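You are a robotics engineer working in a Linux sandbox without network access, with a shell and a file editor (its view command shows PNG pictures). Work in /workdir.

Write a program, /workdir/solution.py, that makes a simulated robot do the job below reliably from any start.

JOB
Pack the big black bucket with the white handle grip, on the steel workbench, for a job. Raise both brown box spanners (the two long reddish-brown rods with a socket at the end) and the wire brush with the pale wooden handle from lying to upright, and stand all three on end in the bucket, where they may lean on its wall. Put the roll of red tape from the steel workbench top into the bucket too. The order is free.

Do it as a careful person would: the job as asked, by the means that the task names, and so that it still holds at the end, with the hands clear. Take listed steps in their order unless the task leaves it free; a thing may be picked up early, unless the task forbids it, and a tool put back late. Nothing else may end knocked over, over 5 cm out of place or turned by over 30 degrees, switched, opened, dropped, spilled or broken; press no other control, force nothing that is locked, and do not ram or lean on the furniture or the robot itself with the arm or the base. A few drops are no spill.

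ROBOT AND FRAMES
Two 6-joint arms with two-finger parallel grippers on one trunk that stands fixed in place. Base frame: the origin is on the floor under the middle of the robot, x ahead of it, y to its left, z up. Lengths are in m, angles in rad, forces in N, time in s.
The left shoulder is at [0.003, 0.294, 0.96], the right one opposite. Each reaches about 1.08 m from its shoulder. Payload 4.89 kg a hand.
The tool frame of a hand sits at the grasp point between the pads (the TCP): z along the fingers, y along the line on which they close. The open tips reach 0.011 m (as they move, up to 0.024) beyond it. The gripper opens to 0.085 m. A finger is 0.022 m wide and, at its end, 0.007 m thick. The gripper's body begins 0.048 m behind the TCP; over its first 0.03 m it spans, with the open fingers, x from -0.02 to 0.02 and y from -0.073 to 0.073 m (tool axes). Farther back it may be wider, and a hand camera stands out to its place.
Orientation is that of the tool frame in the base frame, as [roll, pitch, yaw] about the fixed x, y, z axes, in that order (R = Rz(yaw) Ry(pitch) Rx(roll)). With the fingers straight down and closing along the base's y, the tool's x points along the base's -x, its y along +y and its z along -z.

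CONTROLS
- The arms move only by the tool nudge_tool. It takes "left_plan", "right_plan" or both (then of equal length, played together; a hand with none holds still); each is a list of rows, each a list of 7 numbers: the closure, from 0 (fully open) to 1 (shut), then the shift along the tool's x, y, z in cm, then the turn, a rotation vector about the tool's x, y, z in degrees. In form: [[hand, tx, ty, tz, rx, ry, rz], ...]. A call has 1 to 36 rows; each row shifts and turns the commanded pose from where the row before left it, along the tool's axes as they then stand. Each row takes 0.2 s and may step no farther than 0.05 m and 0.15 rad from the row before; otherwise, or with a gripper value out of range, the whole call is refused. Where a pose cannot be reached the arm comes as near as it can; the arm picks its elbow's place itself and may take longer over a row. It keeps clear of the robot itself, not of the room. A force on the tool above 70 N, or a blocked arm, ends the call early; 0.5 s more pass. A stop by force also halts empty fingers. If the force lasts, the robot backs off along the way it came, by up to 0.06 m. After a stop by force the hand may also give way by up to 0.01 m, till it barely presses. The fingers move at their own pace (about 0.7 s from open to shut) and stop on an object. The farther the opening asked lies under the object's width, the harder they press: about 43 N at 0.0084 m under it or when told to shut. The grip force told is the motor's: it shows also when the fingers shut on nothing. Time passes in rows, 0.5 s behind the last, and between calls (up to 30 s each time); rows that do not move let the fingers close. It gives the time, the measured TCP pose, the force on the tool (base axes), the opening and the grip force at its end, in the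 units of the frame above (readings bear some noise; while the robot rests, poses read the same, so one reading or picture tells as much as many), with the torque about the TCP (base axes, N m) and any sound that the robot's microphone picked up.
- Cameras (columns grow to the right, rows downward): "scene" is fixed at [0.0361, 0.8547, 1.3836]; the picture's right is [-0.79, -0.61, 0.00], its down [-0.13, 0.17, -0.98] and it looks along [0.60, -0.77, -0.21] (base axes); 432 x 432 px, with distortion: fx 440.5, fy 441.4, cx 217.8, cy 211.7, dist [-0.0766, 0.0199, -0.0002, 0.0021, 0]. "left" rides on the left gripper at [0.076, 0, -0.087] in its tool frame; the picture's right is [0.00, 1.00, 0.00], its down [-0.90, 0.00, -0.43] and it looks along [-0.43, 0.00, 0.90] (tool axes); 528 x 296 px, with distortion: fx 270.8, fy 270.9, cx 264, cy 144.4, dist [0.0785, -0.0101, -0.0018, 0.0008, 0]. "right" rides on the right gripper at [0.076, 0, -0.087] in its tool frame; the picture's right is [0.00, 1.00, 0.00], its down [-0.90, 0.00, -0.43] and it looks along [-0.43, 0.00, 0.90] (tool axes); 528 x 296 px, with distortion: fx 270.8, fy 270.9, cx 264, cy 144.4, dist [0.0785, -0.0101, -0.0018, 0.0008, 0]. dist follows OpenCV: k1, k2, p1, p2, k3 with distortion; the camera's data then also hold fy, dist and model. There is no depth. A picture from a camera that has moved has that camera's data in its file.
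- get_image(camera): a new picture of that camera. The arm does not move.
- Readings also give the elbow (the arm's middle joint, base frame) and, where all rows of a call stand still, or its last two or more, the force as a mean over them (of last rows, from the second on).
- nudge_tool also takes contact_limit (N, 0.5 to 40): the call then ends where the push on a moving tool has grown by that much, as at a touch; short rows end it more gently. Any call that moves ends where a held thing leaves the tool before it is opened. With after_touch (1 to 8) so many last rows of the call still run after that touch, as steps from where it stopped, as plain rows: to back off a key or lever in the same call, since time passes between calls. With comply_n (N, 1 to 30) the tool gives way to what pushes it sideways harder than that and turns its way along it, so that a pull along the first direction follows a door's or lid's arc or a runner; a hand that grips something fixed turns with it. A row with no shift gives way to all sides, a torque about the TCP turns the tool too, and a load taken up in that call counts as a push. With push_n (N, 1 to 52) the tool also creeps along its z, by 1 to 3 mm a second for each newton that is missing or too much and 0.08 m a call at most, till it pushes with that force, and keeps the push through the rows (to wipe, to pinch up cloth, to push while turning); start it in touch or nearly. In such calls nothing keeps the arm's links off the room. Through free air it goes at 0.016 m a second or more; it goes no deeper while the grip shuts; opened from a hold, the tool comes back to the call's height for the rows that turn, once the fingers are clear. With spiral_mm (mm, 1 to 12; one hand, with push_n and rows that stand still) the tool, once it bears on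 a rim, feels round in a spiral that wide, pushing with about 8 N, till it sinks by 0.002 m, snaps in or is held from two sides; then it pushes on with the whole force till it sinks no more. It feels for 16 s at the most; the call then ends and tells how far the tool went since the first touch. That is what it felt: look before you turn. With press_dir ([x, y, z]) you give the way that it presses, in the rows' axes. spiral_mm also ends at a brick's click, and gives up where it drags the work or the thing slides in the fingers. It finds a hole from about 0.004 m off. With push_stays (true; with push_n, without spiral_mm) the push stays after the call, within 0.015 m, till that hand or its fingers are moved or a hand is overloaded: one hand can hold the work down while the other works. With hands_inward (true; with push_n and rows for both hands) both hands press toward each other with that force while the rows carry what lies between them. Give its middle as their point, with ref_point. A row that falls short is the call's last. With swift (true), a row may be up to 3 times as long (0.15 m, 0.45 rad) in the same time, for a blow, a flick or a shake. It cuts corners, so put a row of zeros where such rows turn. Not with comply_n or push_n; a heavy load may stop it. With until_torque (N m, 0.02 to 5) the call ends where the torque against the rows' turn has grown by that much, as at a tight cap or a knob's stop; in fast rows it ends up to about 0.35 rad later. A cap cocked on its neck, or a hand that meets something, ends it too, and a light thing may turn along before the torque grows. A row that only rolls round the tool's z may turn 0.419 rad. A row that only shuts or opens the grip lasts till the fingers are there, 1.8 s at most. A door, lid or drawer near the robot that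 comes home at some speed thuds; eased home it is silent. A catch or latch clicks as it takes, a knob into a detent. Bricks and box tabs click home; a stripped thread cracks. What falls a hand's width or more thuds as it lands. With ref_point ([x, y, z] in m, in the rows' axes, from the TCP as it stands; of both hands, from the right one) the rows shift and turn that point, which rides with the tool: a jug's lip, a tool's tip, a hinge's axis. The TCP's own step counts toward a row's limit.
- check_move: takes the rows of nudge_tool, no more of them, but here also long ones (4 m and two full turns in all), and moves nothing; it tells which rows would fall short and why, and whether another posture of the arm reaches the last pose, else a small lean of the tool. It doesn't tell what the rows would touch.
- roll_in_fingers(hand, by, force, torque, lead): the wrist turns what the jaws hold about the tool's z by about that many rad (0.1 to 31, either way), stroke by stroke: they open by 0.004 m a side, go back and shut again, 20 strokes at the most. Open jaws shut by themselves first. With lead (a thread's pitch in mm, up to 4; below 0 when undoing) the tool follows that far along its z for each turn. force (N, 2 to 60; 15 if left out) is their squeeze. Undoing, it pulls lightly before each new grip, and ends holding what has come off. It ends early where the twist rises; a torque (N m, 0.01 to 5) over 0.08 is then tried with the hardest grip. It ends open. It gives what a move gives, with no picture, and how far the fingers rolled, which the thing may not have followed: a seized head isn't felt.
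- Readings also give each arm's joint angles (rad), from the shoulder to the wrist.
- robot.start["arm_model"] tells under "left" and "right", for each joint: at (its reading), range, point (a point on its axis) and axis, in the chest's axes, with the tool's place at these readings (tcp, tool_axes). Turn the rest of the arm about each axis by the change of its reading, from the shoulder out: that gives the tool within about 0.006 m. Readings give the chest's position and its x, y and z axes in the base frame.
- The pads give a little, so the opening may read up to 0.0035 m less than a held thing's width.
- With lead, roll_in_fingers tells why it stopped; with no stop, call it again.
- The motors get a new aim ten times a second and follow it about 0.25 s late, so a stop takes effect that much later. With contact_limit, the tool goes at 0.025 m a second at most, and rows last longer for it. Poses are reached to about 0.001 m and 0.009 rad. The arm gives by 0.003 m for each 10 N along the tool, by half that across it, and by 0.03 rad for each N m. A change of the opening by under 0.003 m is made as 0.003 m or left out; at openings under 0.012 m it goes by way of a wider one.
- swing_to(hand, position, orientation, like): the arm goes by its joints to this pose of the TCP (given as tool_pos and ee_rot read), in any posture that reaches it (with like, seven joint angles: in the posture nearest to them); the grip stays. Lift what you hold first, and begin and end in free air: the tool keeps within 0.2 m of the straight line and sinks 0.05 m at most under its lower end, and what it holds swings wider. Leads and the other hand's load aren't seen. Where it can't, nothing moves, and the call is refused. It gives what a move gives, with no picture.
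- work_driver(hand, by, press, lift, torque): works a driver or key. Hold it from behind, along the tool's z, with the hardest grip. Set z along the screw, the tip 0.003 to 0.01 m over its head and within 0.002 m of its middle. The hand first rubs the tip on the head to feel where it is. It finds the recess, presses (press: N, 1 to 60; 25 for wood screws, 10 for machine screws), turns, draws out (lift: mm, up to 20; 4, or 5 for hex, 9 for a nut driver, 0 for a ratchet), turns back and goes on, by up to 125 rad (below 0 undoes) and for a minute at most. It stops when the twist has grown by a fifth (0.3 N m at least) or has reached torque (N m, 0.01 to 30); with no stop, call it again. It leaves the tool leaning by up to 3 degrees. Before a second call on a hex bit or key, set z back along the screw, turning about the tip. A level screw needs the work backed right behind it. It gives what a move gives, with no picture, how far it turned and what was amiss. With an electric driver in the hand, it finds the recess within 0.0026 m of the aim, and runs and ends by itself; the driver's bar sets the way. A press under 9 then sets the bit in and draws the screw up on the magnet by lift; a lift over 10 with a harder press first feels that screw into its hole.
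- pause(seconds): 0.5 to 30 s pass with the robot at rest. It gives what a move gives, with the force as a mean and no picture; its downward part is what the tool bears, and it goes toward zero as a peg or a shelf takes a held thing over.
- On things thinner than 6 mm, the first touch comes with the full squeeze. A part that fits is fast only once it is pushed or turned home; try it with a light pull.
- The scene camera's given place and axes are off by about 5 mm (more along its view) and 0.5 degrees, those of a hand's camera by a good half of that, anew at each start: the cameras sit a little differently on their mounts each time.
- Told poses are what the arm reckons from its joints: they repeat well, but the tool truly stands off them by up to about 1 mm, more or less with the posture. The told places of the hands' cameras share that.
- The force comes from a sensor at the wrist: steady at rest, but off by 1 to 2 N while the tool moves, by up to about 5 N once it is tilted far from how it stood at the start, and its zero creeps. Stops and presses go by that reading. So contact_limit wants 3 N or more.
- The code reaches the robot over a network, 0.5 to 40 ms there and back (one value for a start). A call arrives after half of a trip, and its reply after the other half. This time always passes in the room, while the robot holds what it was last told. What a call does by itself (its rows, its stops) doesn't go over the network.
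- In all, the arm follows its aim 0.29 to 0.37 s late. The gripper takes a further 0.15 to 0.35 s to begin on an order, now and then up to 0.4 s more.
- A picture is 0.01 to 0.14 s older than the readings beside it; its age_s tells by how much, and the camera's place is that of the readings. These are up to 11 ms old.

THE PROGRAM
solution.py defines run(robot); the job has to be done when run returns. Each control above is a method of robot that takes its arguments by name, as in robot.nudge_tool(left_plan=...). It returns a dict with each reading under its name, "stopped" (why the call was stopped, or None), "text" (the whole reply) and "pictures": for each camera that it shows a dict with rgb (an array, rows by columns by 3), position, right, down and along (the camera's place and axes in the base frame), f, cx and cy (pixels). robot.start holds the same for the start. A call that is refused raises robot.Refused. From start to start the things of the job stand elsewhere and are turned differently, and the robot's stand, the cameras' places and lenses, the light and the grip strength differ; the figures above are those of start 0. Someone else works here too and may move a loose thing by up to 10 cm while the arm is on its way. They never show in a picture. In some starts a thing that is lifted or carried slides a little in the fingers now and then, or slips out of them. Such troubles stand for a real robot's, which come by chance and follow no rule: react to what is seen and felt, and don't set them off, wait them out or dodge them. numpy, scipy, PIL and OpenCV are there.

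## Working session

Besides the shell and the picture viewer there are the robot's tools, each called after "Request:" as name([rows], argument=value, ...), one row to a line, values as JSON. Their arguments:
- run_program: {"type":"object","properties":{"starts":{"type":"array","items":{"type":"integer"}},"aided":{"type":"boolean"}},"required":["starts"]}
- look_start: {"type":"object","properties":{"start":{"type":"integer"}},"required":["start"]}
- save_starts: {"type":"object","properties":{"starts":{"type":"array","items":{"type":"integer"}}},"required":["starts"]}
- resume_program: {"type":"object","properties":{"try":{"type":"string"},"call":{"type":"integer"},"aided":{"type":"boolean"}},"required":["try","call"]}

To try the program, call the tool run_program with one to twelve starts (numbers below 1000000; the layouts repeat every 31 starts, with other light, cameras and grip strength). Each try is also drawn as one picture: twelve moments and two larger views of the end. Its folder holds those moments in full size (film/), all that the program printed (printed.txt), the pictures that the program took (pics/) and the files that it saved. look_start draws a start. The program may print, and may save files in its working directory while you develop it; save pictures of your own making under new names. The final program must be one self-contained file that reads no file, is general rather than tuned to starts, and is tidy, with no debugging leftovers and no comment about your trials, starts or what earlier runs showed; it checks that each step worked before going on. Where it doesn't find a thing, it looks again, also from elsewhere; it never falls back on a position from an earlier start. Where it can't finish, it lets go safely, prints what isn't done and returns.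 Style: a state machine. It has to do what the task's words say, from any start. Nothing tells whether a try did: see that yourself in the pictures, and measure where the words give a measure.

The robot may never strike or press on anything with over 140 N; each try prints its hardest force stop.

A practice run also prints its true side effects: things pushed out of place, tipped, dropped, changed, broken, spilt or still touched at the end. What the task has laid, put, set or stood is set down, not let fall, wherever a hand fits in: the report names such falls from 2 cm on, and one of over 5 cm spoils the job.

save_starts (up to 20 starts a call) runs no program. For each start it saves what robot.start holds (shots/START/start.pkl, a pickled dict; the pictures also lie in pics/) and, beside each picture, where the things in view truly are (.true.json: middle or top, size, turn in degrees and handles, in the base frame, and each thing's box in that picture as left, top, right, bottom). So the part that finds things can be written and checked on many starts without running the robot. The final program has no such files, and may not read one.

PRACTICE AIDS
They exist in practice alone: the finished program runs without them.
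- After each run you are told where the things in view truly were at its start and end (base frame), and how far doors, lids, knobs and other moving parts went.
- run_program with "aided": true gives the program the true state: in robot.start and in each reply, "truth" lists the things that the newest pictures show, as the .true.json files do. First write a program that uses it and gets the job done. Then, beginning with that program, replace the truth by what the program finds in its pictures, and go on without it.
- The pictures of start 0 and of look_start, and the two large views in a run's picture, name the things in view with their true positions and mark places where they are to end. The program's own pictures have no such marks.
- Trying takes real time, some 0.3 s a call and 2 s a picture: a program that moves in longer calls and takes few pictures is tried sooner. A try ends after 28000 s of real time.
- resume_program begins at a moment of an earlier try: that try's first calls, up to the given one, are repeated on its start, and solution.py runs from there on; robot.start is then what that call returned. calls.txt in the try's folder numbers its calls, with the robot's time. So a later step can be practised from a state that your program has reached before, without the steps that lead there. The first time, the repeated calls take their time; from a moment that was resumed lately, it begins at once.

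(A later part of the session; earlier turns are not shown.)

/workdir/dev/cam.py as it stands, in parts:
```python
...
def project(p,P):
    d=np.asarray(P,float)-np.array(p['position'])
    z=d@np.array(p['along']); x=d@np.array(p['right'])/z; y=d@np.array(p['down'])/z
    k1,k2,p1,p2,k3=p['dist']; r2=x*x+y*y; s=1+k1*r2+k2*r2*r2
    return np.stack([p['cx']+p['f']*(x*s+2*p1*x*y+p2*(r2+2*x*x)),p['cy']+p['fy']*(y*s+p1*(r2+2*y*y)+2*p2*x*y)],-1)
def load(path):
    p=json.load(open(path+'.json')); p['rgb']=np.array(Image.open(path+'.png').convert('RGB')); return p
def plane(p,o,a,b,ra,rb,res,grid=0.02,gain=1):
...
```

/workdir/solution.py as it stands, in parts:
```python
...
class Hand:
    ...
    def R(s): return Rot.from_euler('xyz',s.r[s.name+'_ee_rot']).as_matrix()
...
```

View /workdir/v/a.png

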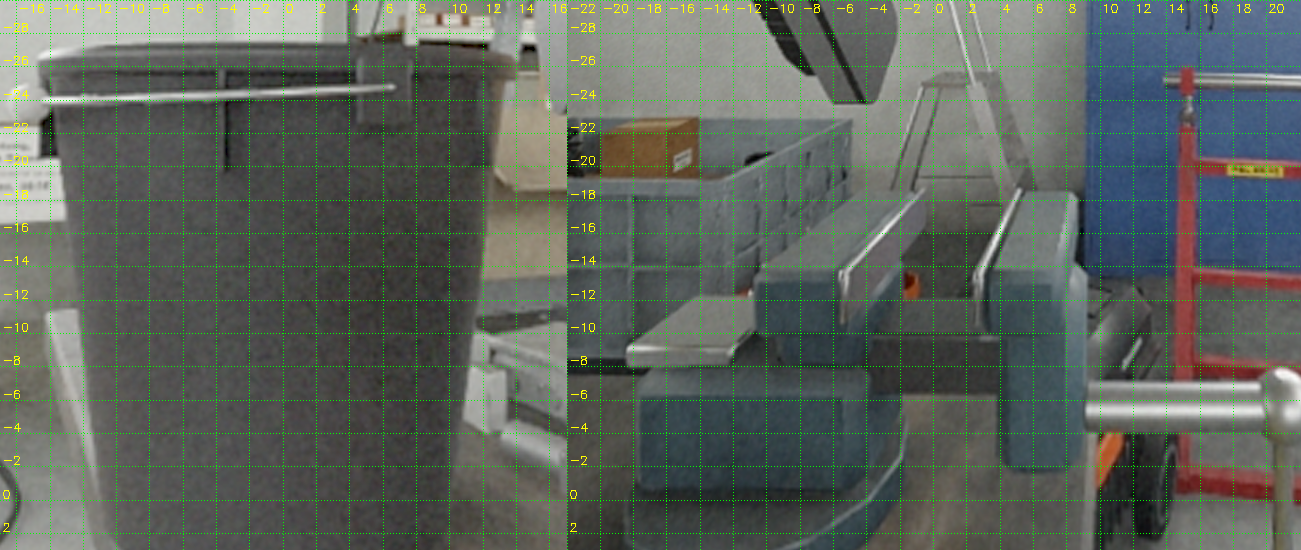

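```bash
cd /workdir
cat > dev/core.py <<'E'
import cv2
import numpy as np
from scipy.spatial.transform import Rotation

UP = np.array([0.0, 0.0, 1.0])

# The bench and the things, in m.
BENCH = 0.85
FLOOR = BENCH + 0.004          # the bucket's inner bottom
RIM = BENCH + 0.265
FLOOR_RADIUS = 0.100
RIM_RADIUS = 0.126             # inside the rim
OPENING = 0.085


def flat(heading):
    """The level unit vector at a heading (degrees)."""
    a = np.radians(heading)
    return np.stack([np.cos(a), np.sin(a), np.zeros_like(a)], -1)


def heading_of(v):
    return float(np.degrees(np.arctan2(v[1], v[0])) % 360)


def pose(position, heading, tilt):
    """A tool pose: the camera's side faces the heading, and the fingers are
    tilted from straight down toward that side. The jaws always close level."""
    return np.array([*position, heading, tilt], float)


def shifted(p, by):
    return p + np.array([*by, 0.0, 0.0])


def axes_of(poses):
    """The tool's x, y, z as columns, for one pose or many."""
    side, t = flat(poses[..., 3]), np.radians(poses[..., 4:5])
    x = np.cos(t) * side + np.sin(t) * UP
    z = np.sin(t) * side - np.cos(t) * UP
    return np.stack([x, np.cross(z, x), z], -1)


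def sample(ways, step=0.04, turn=6.5):
    """Poses along a way, no farther apart than step (m) and turn (degrees)."""
    out = [ways[0]]
    for a, b in zip(ways[:-1], ways[1:]):
        d = b - a
        n = int(np.ceil(max(np.linalg.norm(d[:3]) / step, np.linalg.norm(d[3:]) / turn, 1)))
        out += [a + d * (i + 1) / n for i in range(n)]
    return np.array(out)


def segment_distance(points, a, b):
    t = np.clip((points - a) @ (b - a) / ((b - a) @ (b - a)), 0, 1)
    return np.linalg.norm(points - a - t[..., None] * (b - a), axis=-1)


def bucket_distance(points, centre):
    """How far points are from the bucket's wall, rim and handle."""
    rz = np.stack([np.linalg.norm(points[..., :2] - centre[:2], axis=-1), points[..., 2]], -1)
    wall = segment_distance(rz, np.array([FLOOR_RADIUS + 0.002, BENCH]),
                            np.array([RIM_RADIUS + 0.002, RIM - 0.002])) - 0.002
    lip = np.linalg.norm(rz - [0.143, RIM - 0.017], axis=-1) - 0.016
    return np.minimum(wall, lip)


def hand_spheres(width):
    """Spheres (x, y, z, radius in the tool frame) that cover the hand."""
    tip = 0.024 - 0.013 * (width / OPENING) ** 2.5
    spheres = [(0, 0, -0.07, 0.028), (0.083, 0, -0.098, 0.024), (-0.04, 0, -0.102, 0.026)]
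    spheres += [(0, 0, z, 0.04) for z in (-0.12, -0.15, -0.18, -0.21, -0.242, -0.262)]
    for s in (-1, 1):
        spheres += [(x, s * (width / 2 + 0.005), tip - 0.005, 0.006) for x in (-0.006, 0.006)]
        spheres += [(0, s * (width / 2 + 0.005), tip - 0.025, 0.012),
                    (0, s * (width / 2 + 0.016), tip - 0.052, 0.018),
                    (0, s * 0.054, -0.072, 0.02)]
    return np.array(spheres)


class Arm:
    """One arm: its geometry, its readings and its moves."""

    def __init__(self, robot, name):
        self.robot, self.name, self.reading = robot, name, robot.start
        model = robot.start["arm_model"][name]
        points, axes = np.array(model["point"]), np.array(model["axis"])
        self.base = points[0] + robot.start["chest position"]
        across = (points - points[0]) @ axes[1]
        in_plane = points - across[:, None] * axes[1]
        self.upper = np.linalg.norm(in_plane[3] - in_plane[1])
        self.fore = np.linalg.norm(in_plane[4] - in_plane[3])
        self.fore_offset, self.wrist_offset = across[4], across[5]
        self.wrist_link = abs((points[6] - points[5]) @ axes[5])
        self.hand_length = (model["tcp"] - points[5]) @ np.array(model["tool_axes"][2])
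        self.closure = 0.0
        self.pose = pose(self.position, heading_of(self.axes[:, 0]), 0)

    @property
    def position(self):
        return np.array(self.reading[self.name + "_tool_pos"])

    @property
    def axes(self):
        return Rotation.from_euler("xyz", self.reading[self.name + "_ee_rot"]).as_matrix()

    @property
    def width(self):
        return self.reading[self.name + "_gripper_width"]

    def body(self, poses, width):
        """Spheres that cover hand, wrist and forearm at these poses, and whether all are in reach."""
        frames, tcp = axes_of(poses), poses[:, :3]
        z = frames[..., 2]
        wrist = tcp - self.hand_length * z
        out = wrist - self.base
        span = np.maximum(np.linalg.norm(out[:, :2], axis=1), 0.2)
        swing = np.degrees(np.arctan2(out[:, 1], out[:, 0]) - np.arcsin(self.wrist_offset / span))
        ahead, left = flat(swing), flat(swing + 90)
        link = np.cross(z, left)
        bend = np.linalg.norm(link, axis=1, keepdims=True)
        link /= np.maximum(bend, 1e-6)
        corner = wrist - self.wrist_link * link
        end = corner + (self.fore_offset - self.wrist_offset) * left
        r, h = ((end - self.base) * ahead).sum(1), end[:, 2] - self.base[2]
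        reach = np.hypot(r, h)
        cosine = (self.upper ** 2 + reach ** 2 - self.fore ** 2) / (2 * self.upper * reach)
        lift = (np.arctan2(h, r) + np.arccos(np.clip(cosine, -1, 1)))[:, None]
        elbow = self.base + self.fore_offset * left + self.upper * (np.cos(lift) * ahead + np.sin(lift) * UP)
        roll = np.unwrap(np.arctan2((frames[..., 1] * link).sum(1), -(frames[..., 0] * link).sum(1)))
        reachable = (reach.max() < self.upper + self.fore - 0.012 and reach.min() > 0.3
                     and np.abs(roll).max() < 2.85 and bend.min() > 0.3)
        hand = hand_spheres(width)
        links = [wrist + (corner - wrist) * t for t in (0.33, 0.67, 1)]
        links += [corner + (end - corner) * t for t in np.linspace(0.2, 1.16, 6)]
        links += [end + (elbow - end) * t for t in np.linspace(0.06, 1, 14)]
        centres = np.concatenate([tcp[:, None] + hand[:, :3] @ frames.transpose(0, 2, 1), np.stack(links, 1)], 1)
        return centres, np.r_[hand[:, 3], np.full(len(links), 0.041)], reachable

    def play(self, rows, **options):
        """Run rows, in as many calls as they need; returns why they were stopped, if so."""
        for i in range(0, len(rows), 36):
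            plan = [[float(v) for v in row] for row in rows[i:i + 36]]
            self.reading = self.robot.nudge_tool(**{self.name + "_plan": plan}, **options)
            if self.reading["stopped"]:
                return self.reading["stopped"]
        return None

    def move(self, *ways, step=0.04, turn=6.5, **options):
        """Follow the ways; returns whether the last one was reached."""
        poses = sample([self.pose, *ways], step, turn)[1:]
        position, frame, rows = self.position, self.axes, []
        for p, goal in zip(poses, axes_of(poses)):
            spin = Rotation.from_matrix(frame.T @ goal).as_rotvec(degrees=True)
            rows.append([self.closure, *(100 * frame.T @ (p[:3] - position)), *spin])
            position, frame = p[:3], goal
        self.stopped = self.play(rows, **options)
        x = self.axes[:, 0]
        heading = heading_of(np.cross(self.axes[:, 1], -UP))
        heading += 360 * round((poses[np.argmin(np.linalg.norm(poses[:, :3] - self.position, axis=1))][3] - heading) / 360)
        self.pose = pose(self.position, heading, np.degrees(np.arctan2(x[2], x @ flat(heading))))
        miss = self.pose - ways[-1]
        return not self.stopped and np.linalg.norm(miss[:3]) < 0.006 and np.abs(miss[3:]).max() < 3

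    def open_to(self, width):
        self.closure = float(np.clip(1 - width / OPENING, 0, 1))
        self.play([[self.closure, 0, 0, 0, 0, 0, 0]])

    def look(self):
        self.last = self.robot.get_image(camera=self.name)
        return self.last["pictures"][self.name]
E
cat > dev/t1.py <<'E'
import pickle,itertools
exec(open('dev/core.py').read())
class Rb: start=pickle.load(open('shots/1/start.pkl','rb'))
L=Arm(Rb,'left');Rr=Arm(Rb,'right')
c,r,ok=L.body(L.pose[None],0.085); print(c[0,-1],Rb.start['left_elbow'],ok)
c,r,ok=Rr.body(Rr.pose[None],0.085); print(c[0,-1],Rb.start['right_elbow'],ok)
def gap(arm,ways,w,B):
    c,r,ok=arm.body(sample(ways,0.02),w); d=bucket_distance(c,B)-r
    return (d.min() if ok else -1), d.min(0).argmin()
for B in ([.66,.31,0],[.76,.36,0],[.71,.41,0]):
  B=np.array(B)
  for tilt in (0,10,15,20,25):
    best=[]
    for dx,dy,hd in itertools.product(np.arange(-.06,.03,.01),np.arange(-.06,.03,.01),(120,150,165,180,195,210,240)):
        p=pose(B+[dx,dy,FLOOR+0.027],hd,tilt)
        g,i=gap(L,[shifted(p,[0,0,.28]),p],0.07,B); best.append((round(g,4),int(i),round(dx,2),round(dy,2),hd))
    print(B,tilt,[tuple(map(float,b)) for b in sorted(best)[-2:]])
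for B in ([.66,.31,0],[.76,.36,0]):
  B=np.array(B)
  for hold in (0.165,0.185):
    s=''
    for beta in range(-120,150,15):
        lean=14;th=50
        o=flat(beta); a=np.sin(np.radians(lean))*o+np.cos(np.radians(lean))*UP
        n=-np.cos(np.radians(lean))*o+np.sin(np.radians(lean))*UP
        tcp=B+0.042*o+UP*(FLOOR+0.004)+hold*a+0.013*n
        p=pose(tcp,180+beta,lean-th)
        top=pose(B+[-0.04,0,RIM+hold+0.03],180+beta,-th+5)
        mid=shifted(p,-0.02*o+[0,0,0.04])
        g,i=gap(L,[top,mid,p],0.04,B); s+=' %d:%.3f(%d)'%(beta,g,i)
    print(B,hold,s)
E
python3 dev/t1.py
```

```text
[-0.01194093  0.44237562  1.37856262] [-0.0121, 0.442, 1.3781] True
[ 0.00544531 -0.43738989  1.38138823] [0.005, -0.437, 1.3811] True
[0.66 0.31 0.  ] 0 [(-0.0282, 27.0, 0.02, -0.06, 195.0), (-0.0282, 27.0, 0.02, -0.06, 210.0)]
[0.66 0.31 0.  ] 10 [(-0.0105, 27.0, 0.02, -0.03, 120.0), (-0.0087, 27.0, 0.01, -0.04, 150.0)]
[0.66 0.31 0.  ] 15 [(-0.0037, 27.0, 0.01, -0.02, 120.0), (-0.0036, 27.0, 0.0, -0.03, 150.0)]
[0.66 0.31 0.  ] 20 [(-0.0044, 8.0, -0.01, -0.03, 165.0), (-0.0028, 27.0, -0.02, -0.02, 150.0)]
[0.66 0.31 0.  ] 25 [(-0.0039, 13.0, -0.04, -0.03, 165.0), (-0.0033, 27.0, -0.04, -0.01, 150.0)]
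[0.76 0.36 0.  ] 0 [(-0.0295, 27.0, 0.02, -0.06, 210.0), (-0.0295, 27.0, 0.02, -0.06, 240.0)]
[0.76 0.36 0.  ] 10 [(-0.0087, 27.0, 0.02, -0.04, 165.0), (-0.0085, 27.0, 0.01, -0.04, 150.0)]
[0.76 0.36 0.  ] 15 [(-0.0066, 29.0, 0.01, -0.02, 120.0), (-0.0028, 27.0, 0.0, -0.03, 150.0)]
[0.76 0.36 0.  ] 20 [(-0.0055, 8.0, -0.02, -0.03, 150.0), (-0.0024, 27.0, -0.02, -0.02, 150.0)]
[0.76 0.36 0.  ] 25 [(-0.0068, 27.0, -0.03, 0.0, 150.0), (-0.0033, 27.0, -0.04, -0.01, 150.0)]
[0.71 0.41 0.  ] 0 [(-0.0303, 20.0, -0.05, -0.02, 180.0), (-0.0303, 20.0, -0.05, -0.02, 240.0)]
[0.71 0.41 0.  ] 10 [(-0.009, 27.0, 0.01, -0.04, 150.0), (-0.0074, 27.0, 0.02, -0.04, 165.0)]
[0.71 0.41 0.  ] 15 [(-0.0041, 27.0, 0.01, -0.03, 165.0), (-0.0027, 27.0, 0.0, -0.03, 150.0)]
[0.71 0.41 0.  ] 20 [(-0.0027, 27.0, -0.02, -0.03, 165.0), (-0.0027, 27.0, -0.02, -0.02, 150.0)]
[0.71 0.41 0.  ] 25 [(-0.0039, 13.0, -0.04, -0.03, 165.0), (-0.0039, 27.0, -0.04, -0.01, 150.0)]
[0.66 0.31 0.  ] 0.165  -120:0.022(14) -105:0.022(1) -90:0.020(1) -75:0.019(1) -60:0.017(1) -45:0.016(1) -30:0.012(21) -15:0.006(21) 0:0.004(21) 15:0.005(22) 30:0.009(23) 45:0.016(1) 60:0.017(1) 75:0.019(1) 90:0.020(1) 105:0.022(1) 120:-1.000(9) 135:-1.000(9)
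[0.66 0.31 0.  ] 0.185  -120:-1.000(14) -105:0.019(14) -90:0.019(9) -75:0.019(9) -60:0.019(9) -45:0.019(14) -30:0.019(9) -15:0.019(14) 0:0.019(9) 15:0.019(9) 30:0.019(14) 45:0.019(14) 60:0.019(14) 75:0.019(14) 90:0.019(9) 105:-1.000(9) 120:-1.000(9) 135:-1.000(9)
[0.76 0.36 0.  ] 0.165  -120:-1.000(14) -105:-1.000(1) -90:0.020(1) -75:0.019(1) -60:0.017(1) -45:0.016(1) -30:0.014(21) -15:0.007(21) 0:0.004(21) 15:0.005(21) 30:0.008(22) 45:0.015(22) 60:0.017(1) 75:0.019(1) 90:0.020(1) 105:-1.000(1) 120:-1.000(9) 135:-1.000(9)
[0.76 0.36 0.  ] 0.185  -120:-1.000(14) -105:-1.000(14) -90:0.019(9) -75:0.019(9) -60:0.019(14) -45:0.019(14) -30:0.019(9) -15:0.019(14) 0:0.019(9) 15:0.019(9) 30:0.019(14) 45:0.019(9) 60:0.019(14) 75:0.019(14) 90:-1.000(9) 105:-1.000(9) 120:-1.000(9) 135:-1.000(9)
```

```bash
cd /workdir; cat > dev/plan.py <<'E'


class Thing:
    """A thing on the bench: its middle and, if it is long, the heading from its
    head (which goes to the bucket's bottom) to its handle."""

    def __init__(self, kind, centre, heading=0.0, score=1.0):
        self.kind, self.heading, self.score = kind, heading, score
        self.centre = np.array([centre[0], centre[1], BENCH + SHAPES[kind]["level"]])

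    def __str__(self):
        return "%s at (%.3f, %.3f)" % (self.kind, *self.centre[:2])


# level: height of the part that is gripped; hold: how far from the middle it is gripped;
# rise: the TCP over that part; gap: the opening to come with; width: the opening that holds it.
SHAPES = {
    "tape": dict(length=0.0, radius=0.029, level=0.0095, hold=0.0, rise=0.017, gap=0.08, width=(0.05, 0.064)),
    "spanner": dict(length=0.31, radius=0.016, level=0.015, hold=0.025, rise=0.014, gap=0.044, width=(0.012, 0.036)),
    "brush": dict(length=0.266, radius=0.016, level=0.033, hold=0.05, rise=0.008, gap=0.05, width=(0.009, 0.036)),
}
ROD_TILT = 40       # of the fingers toward a rod's foot when it is taken up
TAPE_TILT = -14
LEAN = 14           # of a rod when it is let go


class Grasp:
    """How a hand takes a thing, and where the thing then lies in the tool frame."""

    def __init__(self, arm, thing, heading, tilt, hold):
        self.arm, self.thing, self.shape = arm, thing, SHAPES[thing.kind]
        self.pose = pose(thing.centre - hold * flat(heading) + self.shape["rise"] * UP, heading, tilt)
        frame = axes_of(self.pose)
        self.centre = (thing.centre - self.pose[:3]) @ frame
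        self.to_foot = flat(heading) @ frame
        self.foot = self.centre + self.to_foot * self.shape["length"] / 2
        self.top = self.centre - self.to_foot * self.shape["length"] / 2
        self.over = shifted(self.pose, 0.19 * UP)

    def spheres(self, poses):
        line = np.linspace(self.foot, self.top, 14)
        return poses[:, None, :3] + line @ axes_of(poses).transpose(0, 2, 1)


class Room:
    """What the arms keep clear of: the bucket and what stands in it."""

    def __init__(self, bucket):
        self.bucket = bucket
        self.standing = []      # (foot, top) from the middle of the bucket's base

    def clearance(self, arm, ways, width, held=None, touching=False):
        """The least room along a way; -1 if it is out of reach. touching: the held thing may come near."""
        poses = sample(ways, 0.025, 5)
        centres, radii, reachable = arm.body(poses, width)
        if not reachable:
            return -1.0
        if held is not None and not touching:
            load = held.spheres(poses)
            centres = np.concatenate([centres, load], 1)
            radii = np.r_[radii, np.full(load.shape[1], held.shape["radius"])]
        room = bucket_distance(centres, self.bucket)
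        for foot, top in self.standing:
            room = np.minimum(room, segment_distance(centres, self.bucket + foot, self.bucket + top) - 0.018)
        return float((room - radii).min())

    def route(self, arm, start, goal, width, held=None):
        """Waypoints through free air from start to goal, and their clearance."""
        def drawn_in(p, z, by):
            return pose([*(p[:2] - by * flat(heading_of(p[:3] - arm.base))[:2]), z], *p[3:])

        options = [[]]
        for z in (max(start[2], goal[2]), 1.2, 1.28, 1.36):
            for by in (0, 0.05, 0.1, 0.16):
                a, b = drawn_in(start, max(z, start[2]), by), drawn_in(goal, max(z, goal[2]), by)
                options += [[a], [b], [a, b]]
        best = (-1.0, None)
        for via in options:
            room = self.clearance(arm, [start, *via, goal], width, held)
            if room > best[0] + 0.003:
                best = (room, [*via, goal])
            if room > 0.04:
                break
        return best[1], best[0]

    def grasps(self, arm, thing, direct):
        """The grasps that this arm can make, with their clearance. direct: fit to go into the bucket."""
        shape = SHAPES[thing.kind]
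        if thing.kind == "tape":
            options = [(h, t, 0.0) for h in range(30, 331, 15) for t in ((TAPE_TILT,) if direct else (0, -14, -26))]
        else:
            ends = (0, 180) if thing.kind == "spanner" or not direct else (180,)
            tilts = (ROD_TILT,) if direct else (0, 20, 35)
            options = [((thing.heading + e) % 360, t, shape["hold"] if direct else 0.0) for e in ends for t in tilts]
        found = []
        for heading, tilt, hold in options:
            grasp = Grasp(arm, thing, heading, tilt, hold)
            grasp.room = self.clearance(arm, [grasp.over, grasp.pose], shape["gap"])
            if grasp.room > 0.012:
                found.append(grasp)
        return found

    def tape_way(self, grasp):
        """Entry and end pose that put the tape's low edge on the bucket's bottom with the most room."""
        best = (-1.0, None)
        for tilt in (16, 20, 24):
            slope = np.radians(tilt - grasp.pose[4])
            level = FLOOR + 0.029 * np.sin(slope) + 0.0095 * np.cos(slope)
            for heading in (150, 165, 180):
                for dx in (-0.04, -0.03, -0.02, -0.01):
                    for dy in (-0.035, -0.025, -0.015):
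                        end = pose([self.bucket[0] + dx, self.bucket[1] + dy, level], heading, tilt)
                        end = shifted(end, -axes_of(end) @ grasp.centre)
                        entry = pose([self.bucket[0] - 0.04, self.bucket[1] - 0.02, RIM + 0.08], heading, tilt)
                        ways = [entry, shifted(end, 0.1 * UP), end]
                        room = self.clearance(grasp.arm, ways, 0.07)
                        if room > best[0]:
                            best = (room, ways)
        return best[1], best[0]

    def rod_way(self, grasp, side):
        """Poses that bring a rod in over the rim and stand it at the wall on this side (a heading)."""
        def at(foot, lean):
            p = pose(foot, (side + 180) % 360, grasp.pose[4] - 90 + lean)
            return shifted(p, -axes_of(p) @ grasp.foot)

        out = flat(side)
        base = np.array([*self.bucket[:2], FLOOR + 0.004])
        spot = base + 0.042 * out
        ways = [at([*(base[:2] - [0.04, 0.0]), RIM + 0.055], 4),
                at(base + 0.02 * out + 0.1 * UP, 9),
                at(spot + 0.03 * UP, LEAN - 2),
                at(spot, LEAN)]
        room = min(self.clearance(grasp.arm, ways[:3], 0.03, grasp),
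                   self.clearance(grasp.arm, ways[2:], grasp.shape["gap"]))
        return ways, room
E
cat > dev/t2.py <<'E'
import pickle,itertools,json,time
exec(open('dev/core.py').read());exec(open('dev/plan.py').read())
class Rb: start=pickle.load(open('shots/1/start.pkl','rb'))
L=Arm(Rb,'left');Rr=Arm(Rb,'right')
def truth(s):
    T={}
    for c in ['scene','left','right']:
        for t in json.load(open(f'shots/{s}/pics/000_{c}.true.json'))['things']: T[(t['name'],tuple(t['centre']))]=t
    K={'box spanner':'spanner','wire brush':'brush','insulating tape':'tape'}
    return np.array([t['centre'][:2]+[0] for t in T.values() if t['name']=='bucket'][0]),[Thing(K[t['name']],t['centre'],t['yaw']+(180 if t['name']=='wire brush' else 0)) for t in T.values() if t['name'] in K]
if __name__=='__main__':
  for s in range(31):
    B,th=truth(s); room=Room(B); o='%d '%s
    for t in sorted(th,key=lambda t:(t.kind,t.centre[1])):
        g=room.grasps(L,t,True); r=room.grasps(Rr,t,False)
        o+='| %s L%d(%s) R%d '%(t.kind,len(g),','.join('%d:%.0f'%(x.pose[3],x.room*1000) for x in sorted(g,key=lambda x:-x.room)[:2]),len(r))
        if s<2 and t.kind=='tape' and g:
            t0=time.time(); w,c=room.tape_way(g[0]); print(w[-1]-[*B,0,0],c,time.time()-t0)
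    print(o)
E
python3 dev/t2.py
```

```text
0 | brush L0() R6 | spanner L0() R6 | spanner L0() R2 | tape L0() R22 
1 | brush L0() R5 | spanner L0() R6 | spanner L0() R2 | tape L0() R4 
2 | brush L0() R6 | spanner L0() R6 | spanner L0() R5 | tape L0() R41 
3 | brush L0() R6 | spanner L0() R6 | spanner L0() R6 | tape L0() R5 
4 | brush L0() R6 | spanner L0() R6 | spanner L0() R4 | tape L0() R42 
5 | brush L0() R5 | spanner L0() R6 | spanner L0() R2 | tape L0() R15 
6 | brush L0() R6 | spanner L0() R6 | spanner L0() R4 | tape L0() R10 
7 | brush L0() R6 | spanner L0() R6 | spanner L0() R5 | tape L0() R43 
8 | brush L0() R6 | spanner L0() R6 | spanner L0() R2 | tape L0() R48 
9 | brush L1(86:203) R6 | spanner L0() R6 | spanner L0() R4 | tape L0() R3 
10 | brush L0() R5 | spanner L0() R6 | spanner L0() R2 | tape L0() R4 
11 | brush L0() R6 | spanner L0() R6 | spanner L0() R2 | tape L9(225:30,210:30) R52 
12 | brush L0() R6 | spanner L0() R6 | spanner L0() R2 | tape L9(255:52,240:51) R58 
13 | brush L0() R6 | spanner L0() R6 | spanner L0() R6 | tape L0() R5 
14 | brush L0() R6 | spanner L0() R6 | spanner L0() R4 | tape L0() R1 
15 | brush L0() R6 | spanner L0() R6 | spanner L0() R4 | tape L0() R47 
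16 | brush L0() R6 | spanner L0() R6 | spanner L0() R4 | tape L0() R39 
17 | brush L0() R6 | spanner L0() R6 | spanner L0() R4 | tape L0() R2 
18 | brush L0() R6 | spanner L0() R6 | spanner L0() R6 | tape L0() R22 
19 | brush L0() R6 | spanner L0() R6 | spanner L0() R5 | tape L0() R45 
20 | brush L0() R6 | spanner L0() R6 | spanner L0() R5 | tape L5(255:49,240:43) R58 
21 | brush L0() R5 | spanner L0() R6 | spanner L0() R2 | tape L0() R8 
22 | brush L0() R6 | spanner L0() R6 | spanner L0() R2 | tape L0() R15 
23 | brush L0() R6 | spanner L0() R6 | spanner L0() R2 | tape L0() R25 
24 | brush L0() R6 | spanner L0() R6 | spanner L0() R6 | tape L0() R46 
25 | brush L0() R6 | spanner L0() R6 | spanner L0() R4 | tape L0() R39 
26 | brush L0() R6 | spanner L0() R6 | spanner L0() R4 | tape L0() R12 
27 | brush L0() R6 | spanner L0() R6 | spanner L0() R6 | tape L0() R5 
28 | brush L0() R5 | spanner L0() R6 | spanner L0() R2 | tape L0() R20 
29 | brush L1(308:42) R6 | spanner L0() R6 | spanner L0() R2 | tape L0() R2 
30 | brush L0() R6 | spanner L0() R6 | spanner L0() R2 | tape L0() R4 
```

```bash
cd /workdir; cat > dev/t3.py <<'E'
import sys;sys.path.insert(0,'dev')
from t2 import *
for B in ([.66,.31,0],[.76,.31,0],[.76,.41,0]):
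  B=np.array(B); room=Room(B); print(B,' cols: y-B.y from -0.8 to -0.2 step .04')
  rows={}
  cases=[('tape',None),('spanner',90),('spanner',110),('spanner',250),('spanner',270),('spanner',290)]
  print('      '+''.join('%-18s'%('%s%s'%c) for c in cases))
  for dx in np.arange(-0.13,0.08,0.03):
    o='%5.2f '%dx
    for kind,h in cases:
      for dy in np.arange(-0.8,-0.19,0.04):
        t=Thing(kind,B+[dx,dy,0],h or 0)
        g=[x for x in room.grasps(L,t,True) if h is None or x.pose[3]==h]
        o+= str(min(9,int(max(x.room for x in g)*100))) if g else '.'
      o+='  '
    print(o)
E
python3 dev/t3.py
```

```text
[0.66 0.31 0.  ]  cols: y-B.y from -0.8 to -0.2 step .04
      tapeNone          spanner90         spanner110        spanner250        spanner270        spanner290        
-0.13 ....999999974222  ...........99974  ............9841  ..99862.........  .999973.........  ..999975311232..  
-0.10 ....999999963...  ...........99962  .............74.  ...9751.........  .999962.........  ..999963........  
-0.07 .....99999952...  ............9951  .............64.  ...8631.........  ..99851.........  .9999841........  
-0.04 .....99999841...  ............985.  ..............3.  ....52..........  ..9964..........  .999973.........  
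-0.01 ......999974....  .............64.  ................  .....1..........  ...753..........  ..99863.........  
 0.02 .......99864....  ..............3.  ................  ................  ....42..........  ...9752.........  
 0.05 .......67653....  ................  ................  ................  ....3...........  ...8641.........  
 0.08 ........4432....  ................  ................  ................  ................  ....52..........  
[0.76 0.31 0.  ]  cols: y-B.y from -0.8 to -0.2 step .04
      tapeNone          spanner90         spanner110        spanner250        spanner270        spanner290        
-0.13 ......9999985433  .............974  ..............51  ....962.........  ..999741........  ..999986432342..  
-0.10 ......99999641..  .............963  ................  .....52.........  ...9963.........  ..9999642...1...  
-0.07 .......999952...  ..............52  ................  ......1.........  ....952.........  ...99852........  
-0.04 ........99751...  ...............1  ................  ................  .....51.........  ....974.........  
-0.01 .........763....  ................  ................  ................  ................  ....963.........  
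 0.02 ..........41....  ................  ................  ................  ................  .....62.........  
 0.05 ................  ................  ................  ................  ................  ......2.........  
 0.08 ................  ................  ................  ................  ................  ................  
[0.76 0.41 0.  ]  cols: y-B.y from -0.8 to -0.2 step .04
      tapeNone          spanner90         spanner110        spanner250        spanner270        spanner290        
-0.13 ...9999999997664  ..........999986  ............9952  ..999741........  9999986321.1....  99999998666642..  
-0.10 ....999999985432  ...........99974  .............841  ...9963.........  .9999742........  9999998643331...  
-0.07 ....9999999642..  ............9963  ..............4.  ....952.........  .999963.........  9999996421......  
-0.04 .....99999952...  ............9952  ................  .....51.........  ..99952.........  .9999852........  
-0.01 ......9999851...  .............851  ................  ......1.........  ...9851.........  ..99974.........  
 0.02 .......99974....  ..............4.  ................  ................  ....84..........  ...9963.........  
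 0.05 ........9863....  ................  ................  ................  .....4..........  ...9962.........  
 0.08 .........541....  ................  ................  ................  ................  .....62.........  
```

```bash
cd /workdir
cat > dev/e3.py <<'E'

def run(robot):
    import pickle; out=[]
    L=Arm(robot,'left'); R=Arm(robot,'right')
    def shot(a,tag):
        p=a.look(); out.append(dict(tag=tag,pic=p,pos=a.position,axes=a.axes,width=a.width,truth=a.last.get('truth')))
    L.move(pose([0.58,0.36,1.38],180,8)); shot(L,'bucket')
    R.move(pose([0.64,-0.42,1.25],180,6)); shot(R,'right')
    L.move(pose([0.40,0.45,1.38],180,0))
    R.move(pose([0.64,-0.18,1.25],180,6)); shot(R,'mid')
    R.move(pose([0.62,0.04,1.25],180,6)); shot(R,'left')
    pickle.dump(out,open('survey.pkl','wb'))
E
cat dev/core.py dev/e3.py > solution.py
```

```text
(no output)
```

Request:
run_program(starts=[0,2,3,5,9,10,12,14,17,23,27,29], aided=true)

```text
start 0: the program ran to its end; ended at 11 s after 9 calls; force stops 0; side effects: none; picture: runs/006_start0/film.png
truly, at the start (base frame, m): box spanner middle [0.853, -0.445, 0.865], turned -89.0 degrees; bucket middle [0.76, 0.36, 0.982], turned -90.0 degrees; box spanner middle [0.86, -0.085, 0.865], turned -90.0 degrees; wire brush middle [0.718, -0.137, 0.87], turned -75.0 degrees; insulating tape middle [0.756, 0.062, 0.859], turned 81.0 degrees; bucket handle middle [0.627, 0.36, 1.088], turned to 93.0 degrees (shut 93.0, open -93.0)
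truly, at the end (base frame, m): box spanner middle [0.853, -0.445, 0.865], turned -89.0 degrees; bucket middle [0.76, 0.36, 0.982], turned -90.0 degrees; box spanner middle [0.86, -0.085, 0.865], turned -90.0 degrees; wire brush middle [0.718, -0.137, 0.87], turned -75.0 degrees; insulating tape middle [0.756, 0.062, 0.859], turned 81.0 degrees; bucket handle middle [0.627, 0.36, 1.088], turned to 93.0 degrees (shut 93.0, open -93.0)
truly, parts that move: bucket handle turns from 93 (shut) to -93 (open) degrees: 93 at the start, 93 to 93 on the way, 93 at the end; bench vice jaw slides from 0 (shut) to 80 (open) mm: 60 at the start, 60 to 60 on the way, 60 at the end

start 2: the program ran to its end; ended at 12 s after 9 calls; force stops 0; side effects: none; picture: runs/006_start2/film.png
truly, at the start (base frame, m): box spanner middle [0.76, -0.415, 0.865], turned -90.0 degrees; bucket middle [0.66, 0.36, 0.982], turned -90.0 degrees; box spanner middle [0.76, -0.085, 0.865], turned -90.0 degrees; wire brush middle [0.667, -0.174, 0.87], turned 83.0 degrees; insulating tape middle [0.625, 0.109, 0.859], turned 56.0 degrees; bucket handle middle [0.527, 0.36, 1.088], turned to 93.0 degrees (shut 93.0, open -93.0)
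truly, at the end (base frame, m): box spanner middle [0.76, -0.415, 0.865], turned -90.0 degrees; bucket middle [0.66, 0.36, 0.982], turned -90.0 degrees; box spanner middle [0.76, -0.085, 0.865], turned -90.0 degrees; wire brush middle [0.667, -0.174, 0.87], turned 83.0 degrees; insulating tape middle [0.625, 0.109, 0.859], turned 56.0 degrees; bucket handle middle [0.527, 0.36, 1.088], turned to 93.0 degrees (shut 93.0, open -93.0); ball valve lever middle [0.867, -0.008, 0.904], turned to 0.0 degrees (shut 0.0, open 90.0); hex bolt middle [0.85, 0.14, 0.905], turned -90.0 degrees
truly, parts that move: bucket handle turns from 93 (shut) to -93 (open) degrees: 93 at the start, 93 to 93 on the way, 93 at the end; bench vice jaw slides from 0 (shut) to 80 (open) mm: 60 at the start, 60 to 60 on the way, 60 at the end; ball valve lever turns from 0 (shut) to 90 (open) degrees: 0 at the start, 0 to 0 on the way, 0 at the end

start 3: the program ran to its end; ended at 11 s after 9 calls; force stops 0; side effects: none; picture: runs/006_start3/film.png
truly, at the start (base frame, m): box spanner middle [0.729, -0.455, 0.865], turned -109.0 degrees; bucket middle [0.71, 0.31, 0.982], turned -90.0 degrees; box spanner middle [0.738, -0.131, 0.865], turned -75.0 degrees; wire brush middle [0.632, -0.132, 0.87], turned -83.0 degrees; insulating tape middle [0.805, 0.093, 0.859], turned 19.0 degrees; bucket handle middle [0.577, 0.31, 1.088], turned to 93.0 degrees (shut 93.0, open -93.0)
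truly, at the end (base frame, m): box spanner middle [0.729, -0.455, 0.865], turned -109.0 degrees; bucket middle [0.71, 0.31, 0.982], turned -90.0 degrees; box spanner middle [0.738, -0.131, 0.865], turned -75.0 degrees; wire brush middle [0.632, -0.132, 0.87], turned -83.0 degrees; insulating tape middle [0.805, 0.093, 0.859], turned 19.0 degrees; bucket handle middle [0.577, 0.31, 1.088], turned to 93.0 degrees (shut 93.0, open -93.0)
truly, parts that move: bucket handle turns from 93 (shut) to -93 (open) degrees: 93 at the start, 93 to 93 on the way, 93 at the end; bench vice jaw slides from 0 (shut) to 80 (open) mm: 60 at the start, 60 to 60 on the way, 60 at the end

start 5: the program ran to its end; ended at 11 s after 9 calls; force stops 0; side effects: none; picture: runs/006_start5/film.png
truly, at the start (base frame, m): box spanner middle [0.81, -0.415, 0.865], turned -90.0 degrees; bucket middle [0.71, 0.36, 0.982], turned -90.0 degrees; box spanner middle [0.829, -0.001, 0.865], turned -88.0 degrees; wire brush middle [0.726, -0.076, 0.87], turned 82.0 degrees; insulating tape middle [0.639, 0.151, 0.859], turned -50.0 degrees; bucket handle middle [0.577, 0.36, 1.088], turned to 93.0 degrees (shut 93.0, open -93.0)
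truly, at the end (base frame, m): box spanner middle [0.81, -0.415, 0.865], turned -90.0 degrees; bucket middle [0.71, 0.36, 0.982], turned -90.0 degrees; box spanner middle [0.829, -0.001, 0.865], turned -88.0 degrees; wire brush middle [0.726, -0.076, 0.87], turned 82.0 degrees; insulating tape middle [0.639, 0.151, 0.859], turned -50.0 degrees; bucket handle middle [0.577, 0.36, 1.088], turned to 93.0 degrees (shut 93.0, open -93.0)
truly, parts that move: bucket handle turns from 93 (shut) to -93 (open) degrees: 93 at the start, 93 to 93 on the way, 93 at the end; bench vice jaw slides from 0 (shut) to 80 (open) mm: 60 at the start, 60 to 60 on the way, 60 at the end

start 9: the program ran to its end; ended at 11 s after 9 calls; force stops 0; side effects: none; picture: runs/006_start9/film.png
truly, at the start (base frame, m): box spanner middle [0.674, -0.379, 0.865], turned -119.0 degrees; bucket middle [0.66, 0.41, 0.982], turned -90.0 degrees; box spanner middle [0.755, -0.029, 0.865], turned -90.0 degrees; wire brush middle [0.599, 0.001, 0.87], turned 86.0 degrees; insulating tape middle [0.763, 0.192, 0.859], turned 63.0 degrees; bucket handle middle [0.527, 0.41, 1.088], turned to 93.0 degrees (shut 93.0, open -93.0)
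truly, at the end (base frame, m): box spanner middle [0.674, -0.379, 0.865], turned -119.0 degrees; bucket middle [0.66, 0.41, 0.982], turned -90.0 degrees; box spanner middle [0.755, -0.029, 0.865], turned -90.0 degrees; wire brush middle [0.599, 0.001, 0.87], turned 86.0 degrees; insulating tape middle [0.763, 0.192, 0.859], turned 63.0 degrees; bucket handle middle [0.527, 0.41, 1.088], turned to 93.0 degrees (shut 93.0, open -93.0); ball valve lever middle [0.867, 0.042, 0.904], turned to 0.0 degrees (shut 0.0, open 90.0); brass nipple middle [0.85, -0.07, 0.88], turned -90.0 degrees
truly, parts that move: bucket handle turns from 93 (shut) to -93 (open) degrees: 93 at the start, 93 to 93 on the way, 93 at the end; bench vice jaw slides from 0 (shut) to 80 (open) mm: 60 at the start, 60 to 60 on the way, 60 at the end; ball valve lever turns from 0 (shut) to 90 (open) degrees: 0 at the start, 0 to 0 on the way, 0 at the end

start 10: the program ran to its end; ended at 11 s after 9 calls; force stops 0; side effects: none; picture: runs/006_start10/film.png
truly, at the start (base frame, m): box spanner middle [0.726, -0.417, 0.865], turned -122.0 degrees; bucket middle [0.71, 0.41, 0.982], turned -90.0 degrees; box spanner middle [0.81, -0.035, 0.865], turned -90.0 degrees; wire brush middle [0.69, -0.034, 0.87], turned -102.0 degrees; insulating tape middle [0.676, 0.221, 0.859], turned 74.0 degrees; bucket handle middle [0.577, 0.41, 1.088], turned to 93.0 degrees (shut 93.0, open -93.0)
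truly, at the end (base frame, m): box spanner middle [0.726, -0.417, 0.865], turned -122.0 degrees; bucket middle [0.71, 0.41, 0.982], turned -90.0 degrees; box spanner middle [0.81, -0.035, 0.865], turned -90.0 degrees; wire brush middle [0.69, -0.034, 0.87], turned -102.0 degrees; insulating tape middle [0.676, 0.221, 0.859], turned 74.0 degrees; bucket handle middle [0.577, 0.41, 1.088], turned to 93.0 degrees (shut 93.0, open -93.0)
truly, parts that move: bucket handle turns from 93 (shut) to -93 (open) degrees: 93 at the start, 93 to 93 on the way, 93 at the end; bench vice jaw slides from 0 (shut) to 80 (open) mm: 60 at the start, 60 to 60 on the way, 60 at the end; bench vice screw turns from 0 (shut) to 4800 (open) degrees: 3600 at the start, 3600 to 3600 on the way, 3600 at the end

start 12: the program ran to its end; ended at 11 s after 9 calls; force stops 0; side effects: none; picture: runs/006_start12/film.png
truly, at the start (base frame, m): box spanner middle [0.86, -0.465, 0.865], turned -90.0 degrees; bucket middle [0.76, 0.31, 0.982], turned -90.0 degrees; box spanner middle [0.86, -0.135, 0.865], turned -90.0 degrees; wire brush middle [0.704, -0.247, 0.87], turned 71.0 degrees; insulating tape middle [0.692, -0.043, 0.859], turned -174.0 degrees; bucket handle middle [0.627, 0.31, 1.088], turned to 93.0 degrees (shut 93.0, open -93.0)
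truly, at the end (base frame, m): box spanner middle [0.86, -0.465, 0.865], turned -90.0 degrees; bucket middle [0.76, 0.31, 0.982], turned -90.0 degrees; box spanner middle [0.86, -0.135, 0.865], turned -90.0 degrees; wire brush middle [0.704, -0.247, 0.87], turned 71.0 degrees; insulating tape middle [0.692, -0.043, 0.859], turned -174.0 degrees; bucket handle middle [0.627, 0.31, 1.088], turned to 93.0 degrees (shut 93.0, open -93.0)
truly, parts that move: bucket handle turns from 93 (shut) to -93 (open) degrees: 93 at the start, 93 to 93 on the way, 93 at the end; bench vice jaw slides from 0 (shut) to 80 (open) mm: 60 at the start, 60 to 60 on the way, 60 at the end

start 14: the program ran to its end; ended at 11 s after 9 calls; force stops 0; side effects: none; picture: runs/006_start14/film.png
truly, at the start (base frame, m): box spanner middle [0.761, -0.505, 0.865], turned -118.0 degrees; bucket middle [0.71, 0.36, 0.982], turned -90.0 degrees; box spanner middle [0.81, -0.085, 0.865], turned -90.0 degrees; wire brush middle [0.691, -0.125, 0.87], turned -109.0 degrees; insulating tape middle [0.809, 0.161, 0.859], turned -150.0 degrees; bucket handle middle [0.577, 0.36, 1.088], turned to 93.0 degrees (shut 93.0, open -93.0)
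truly, at the end (base frame, m): box spanner middle [0.761, -0.505, 0.865], turned -118.0 degrees; bucket middle [0.71, 0.36, 0.982], turned -90.0 degrees; box spanner middle [0.81, -0.085, 0.865], turned -90.0 degrees; wire brush middle [0.691, -0.125, 0.87], turned -109.0 degrees; insulating tape middle [0.809, 0.161, 0.859], turned -150.0 degrees; bucket handle middle [0.577, 0.36, 1.088], turned to 93.0 degrees (shut 93.0, open -93.0)
truly, parts that move: bucket handle turns from 93 (shut) to -93 (open) degrees: 93 at the start, 93 to 93 on the way, 93 at the end; bench vice jaw slides from 0 (shut) to 80 (open) mm: 60 at the start, 60 to 60 on the way, 60 at the end

start 17: the program ran to its end; ended at 11 s after 9 calls; force stops 0; side effects: none; picture: runs/006_start17/film.png
truly, at the start (base frame, m): box spanner middle [0.81, -0.415, 0.865], turned -90.0 degrees; bucket middle [0.71, 0.36, 0.982], turned -90.0 degrees; box spanner middle [0.81, -0.085, 0.865], turned -90.0 degrees; wire brush middle [0.682, -0.139, 0.87], turned 53.0 degrees; insulating tape middle [0.755, 0.166, 0.859], turned -141.0 degrees; bucket handle middle [0.577, 0.36, 1.088], turned to 93.0 degrees (shut 93.0, open -93.0)
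truly, at the end (base frame, m): box spanner middle [0.81, -0.415, 0.865], turned -90.0 degrees; bucket middle [0.71, 0.36, 0.982], turned -90.0 degrees; box spanner middle [0.81, -0.085, 0.865], turned -90.0 degrees; wire brush middle [0.682, -0.139, 0.87], turned 53.0 degrees; insulating tape middle [0.755, 0.166, 0.859], turned -141.0 degrees; bucket handle middle [0.577, 0.36, 1.088], turned to 93.0 degrees (shut 93.0, open -93.0)
truly, parts that move: bucket handle turns from 93 (shut) to -93 (open) degrees: 93 at the start, 93 to 93 on the way, 93 at the end; bench vice jaw slides from 0 (shut) to 80 (open) mm: 60 at the start, 60 to 60 on the way, 60 at the end

start 23: the program ran to its end; ended at 11 s after 9 calls; force stops 0; side effects: none; picture: runs/006_start23/film.png
truly, at the start (base frame, m): box spanner middle [0.76, -0.365, 0.865], turned -90.0 degrees; bucket middle [0.66, 0.41, 0.982], turned -90.0 degrees; box spanner middle [0.769, 0.067, 0.865], turned -91.0 degrees; wire brush middle [0.662, -0.046, 0.87], turned -69.0 degrees; insulating tape middle [0.614, 0.179, 0.859], turned 22.0 degrees; bucket handle middle [0.527, 0.41, 1.088], turned to 93.0 degrees (shut 93.0, open -93.0)
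truly, at the end (base frame, m): box spanner middle [0.76, -0.365, 0.865], turned -90.0 degrees; bucket middle [0.66, 0.41, 0.982], turned -90.0 degrees; box spanner middle [0.769, 0.067, 0.865], turned -91.0 degrees; wire brush middle [0.662, -0.046, 0.87], turned -69.0 degrees; insulating tape middle [0.614, 0.179, 0.859], turned 22.0 degrees; bucket handle middle [0.527, 0.41, 1.088], turned to 93.0 degrees (shut 93.0, open -93.0); ball valve lever middle [0.867, 0.043, 0.904], turned to 0.0 degrees (shut 0.0, open 90.0); brass nipple middle [0.85, -0.07, 0.88], turned -90.0 degrees
truly, parts that move: bucket handle turns from 93 (shut) to -93 (open) degrees: 93 at the start, 93 to 93 on the way, 93 at the end; bench vice jaw slides from 0 (shut) to 80 (open) mm: 60 at the start, 60 to 60 on the way, 60 at the end; ball valve lever turns from 0 (shut) to 90 (open) degrees: 0 at the start, 0 to 0 on the way, 0 at the end

start 27: the program ran to its end; ended at 11 s after 9 calls; force stops 0; side effects: none; picture: runs/006_start27/film.png
truly, at the start (base frame, m): box spanner middle [0.685, -0.21, 0.865], turned 86.0 degrees; bucket middle [0.66, 0.31, 0.982], turned -90.0 degrees; box spanner middle [0.76, -0.135, 0.865], turned -90.0 degrees; wire brush middle [0.615, -0.225, 0.87], turned 97.0 degrees; insulating tape middle [0.65, 0.111, 0.859], turned -19.0 degrees; bucket handle middle [0.527, 0.31, 1.088], turned to 93.0 degrees (shut 93.0, open -93.0)
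truly, at the end (base frame, m): box spanner middle [0.685, -0.21, 0.865], turned 86.0 degrees; bucket middle [0.66, 0.31, 0.982], turned -90.0 degrees; box spanner middle [0.76, -0.135, 0.865], turned -90.0 degrees; wire brush middle [0.615, -0.225, 0.87], turned 97.0 degrees; insulating tape middle [0.65, 0.111, 0.859], turned -19.0 degrees; bucket handle middle [0.527, 0.31, 1.088], turned to 93.0 degrees (shut 93.0, open -93.0); hex bolt middle [0.85, 0.09, 0.905], turned -90.0 degrees; ball valve lever middle [0.867, -0.058, 0.904], turned to 0.0 degrees (shut 0.0, open 90.0)
truly, parts that move: bucket handle turns from 93 (shut) to -93 (open) degrees: 93 at the start, 93 to 93 on the way, 93 at the end; bench vice jaw slides from 0 (shut) to 80 (open) mm: 60 at the start, 60 to 60 on the way, 60 at the end; ball valve lever turns from 0 (shut) to 90 (open) degrees: 0 at the start, 0 to 0 on the way, 0 at the end

start 29: the program ran to its end; ended at 11 s after 9 calls; force stops 0; side effects: none; picture: runs/006_start29/film.png
truly, at the start (base frame, m): box spanner middle [0.716, -0.369, 0.865], turned -137.0 degrees; bucket middle [0.71, 0.41, 0.982], turned -90.0 degrees; box spanner middle [0.81, -0.035, 0.865], turned -90.0 degrees; wire brush middle [0.679, -0.081, 0.87], turned -52.0 degrees; insulating tape middle [0.802, 0.18, 0.859], turned -21.0 degrees; bucket handle middle [0.577, 0.41, 1.088], turned to 93.0 degrees (shut 93.0, open -93.0)
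truly, at the end (base frame, m): box spanner middle [0.716, -0.369, 0.865], turned -137.0 degrees; bucket middle [0.71, 0.41, 0.982], turned -90.0 degrees; box spanner middle [0.81, -0.035, 0.865], turned -90.0 degrees; wire brush middle [0.679, -0.081, 0.87], turned -52.0 degrees; insulating tape middle [0.802, 0.18, 0.859], turned -21.0 degrees; bucket handle middle [0.577, 0.41, 1.088], turned to 93.0 degrees (shut 93.0, open -93.0)
truly, parts that move: bucket handle turns from 93 (shut) to -93 (open) degrees: 93 at the start, 93 to 93 on the way, 93 at the end; bench vice jaw slides from 0 (shut) to 80 (open) mm: 60 at the start, 60 to 60 on the way, 60 at the end; bench vice screw turns from 0 (shut) to 4800 (open) degrees: 3600 at the start, 3600 to 3600 on the way, 3600 at the end
```

```bash
cd /workdir
python3 -c "
import sys;sys.path.insert(0,'dev')
from cam import *
import pickle,glob
rows=[]
for s in (0,5,12,14,23,29):
    o=pickle.load(open(f'runs/006_start{s}/survey.pkl','rb'))
    rows.append(np.hstack([o[i]['pic']['rgb'] for i in (1,3,0)]))
Image.fromarray(np.vstack(rows)).save('v/a.png')"
```

```text
(no output)
```

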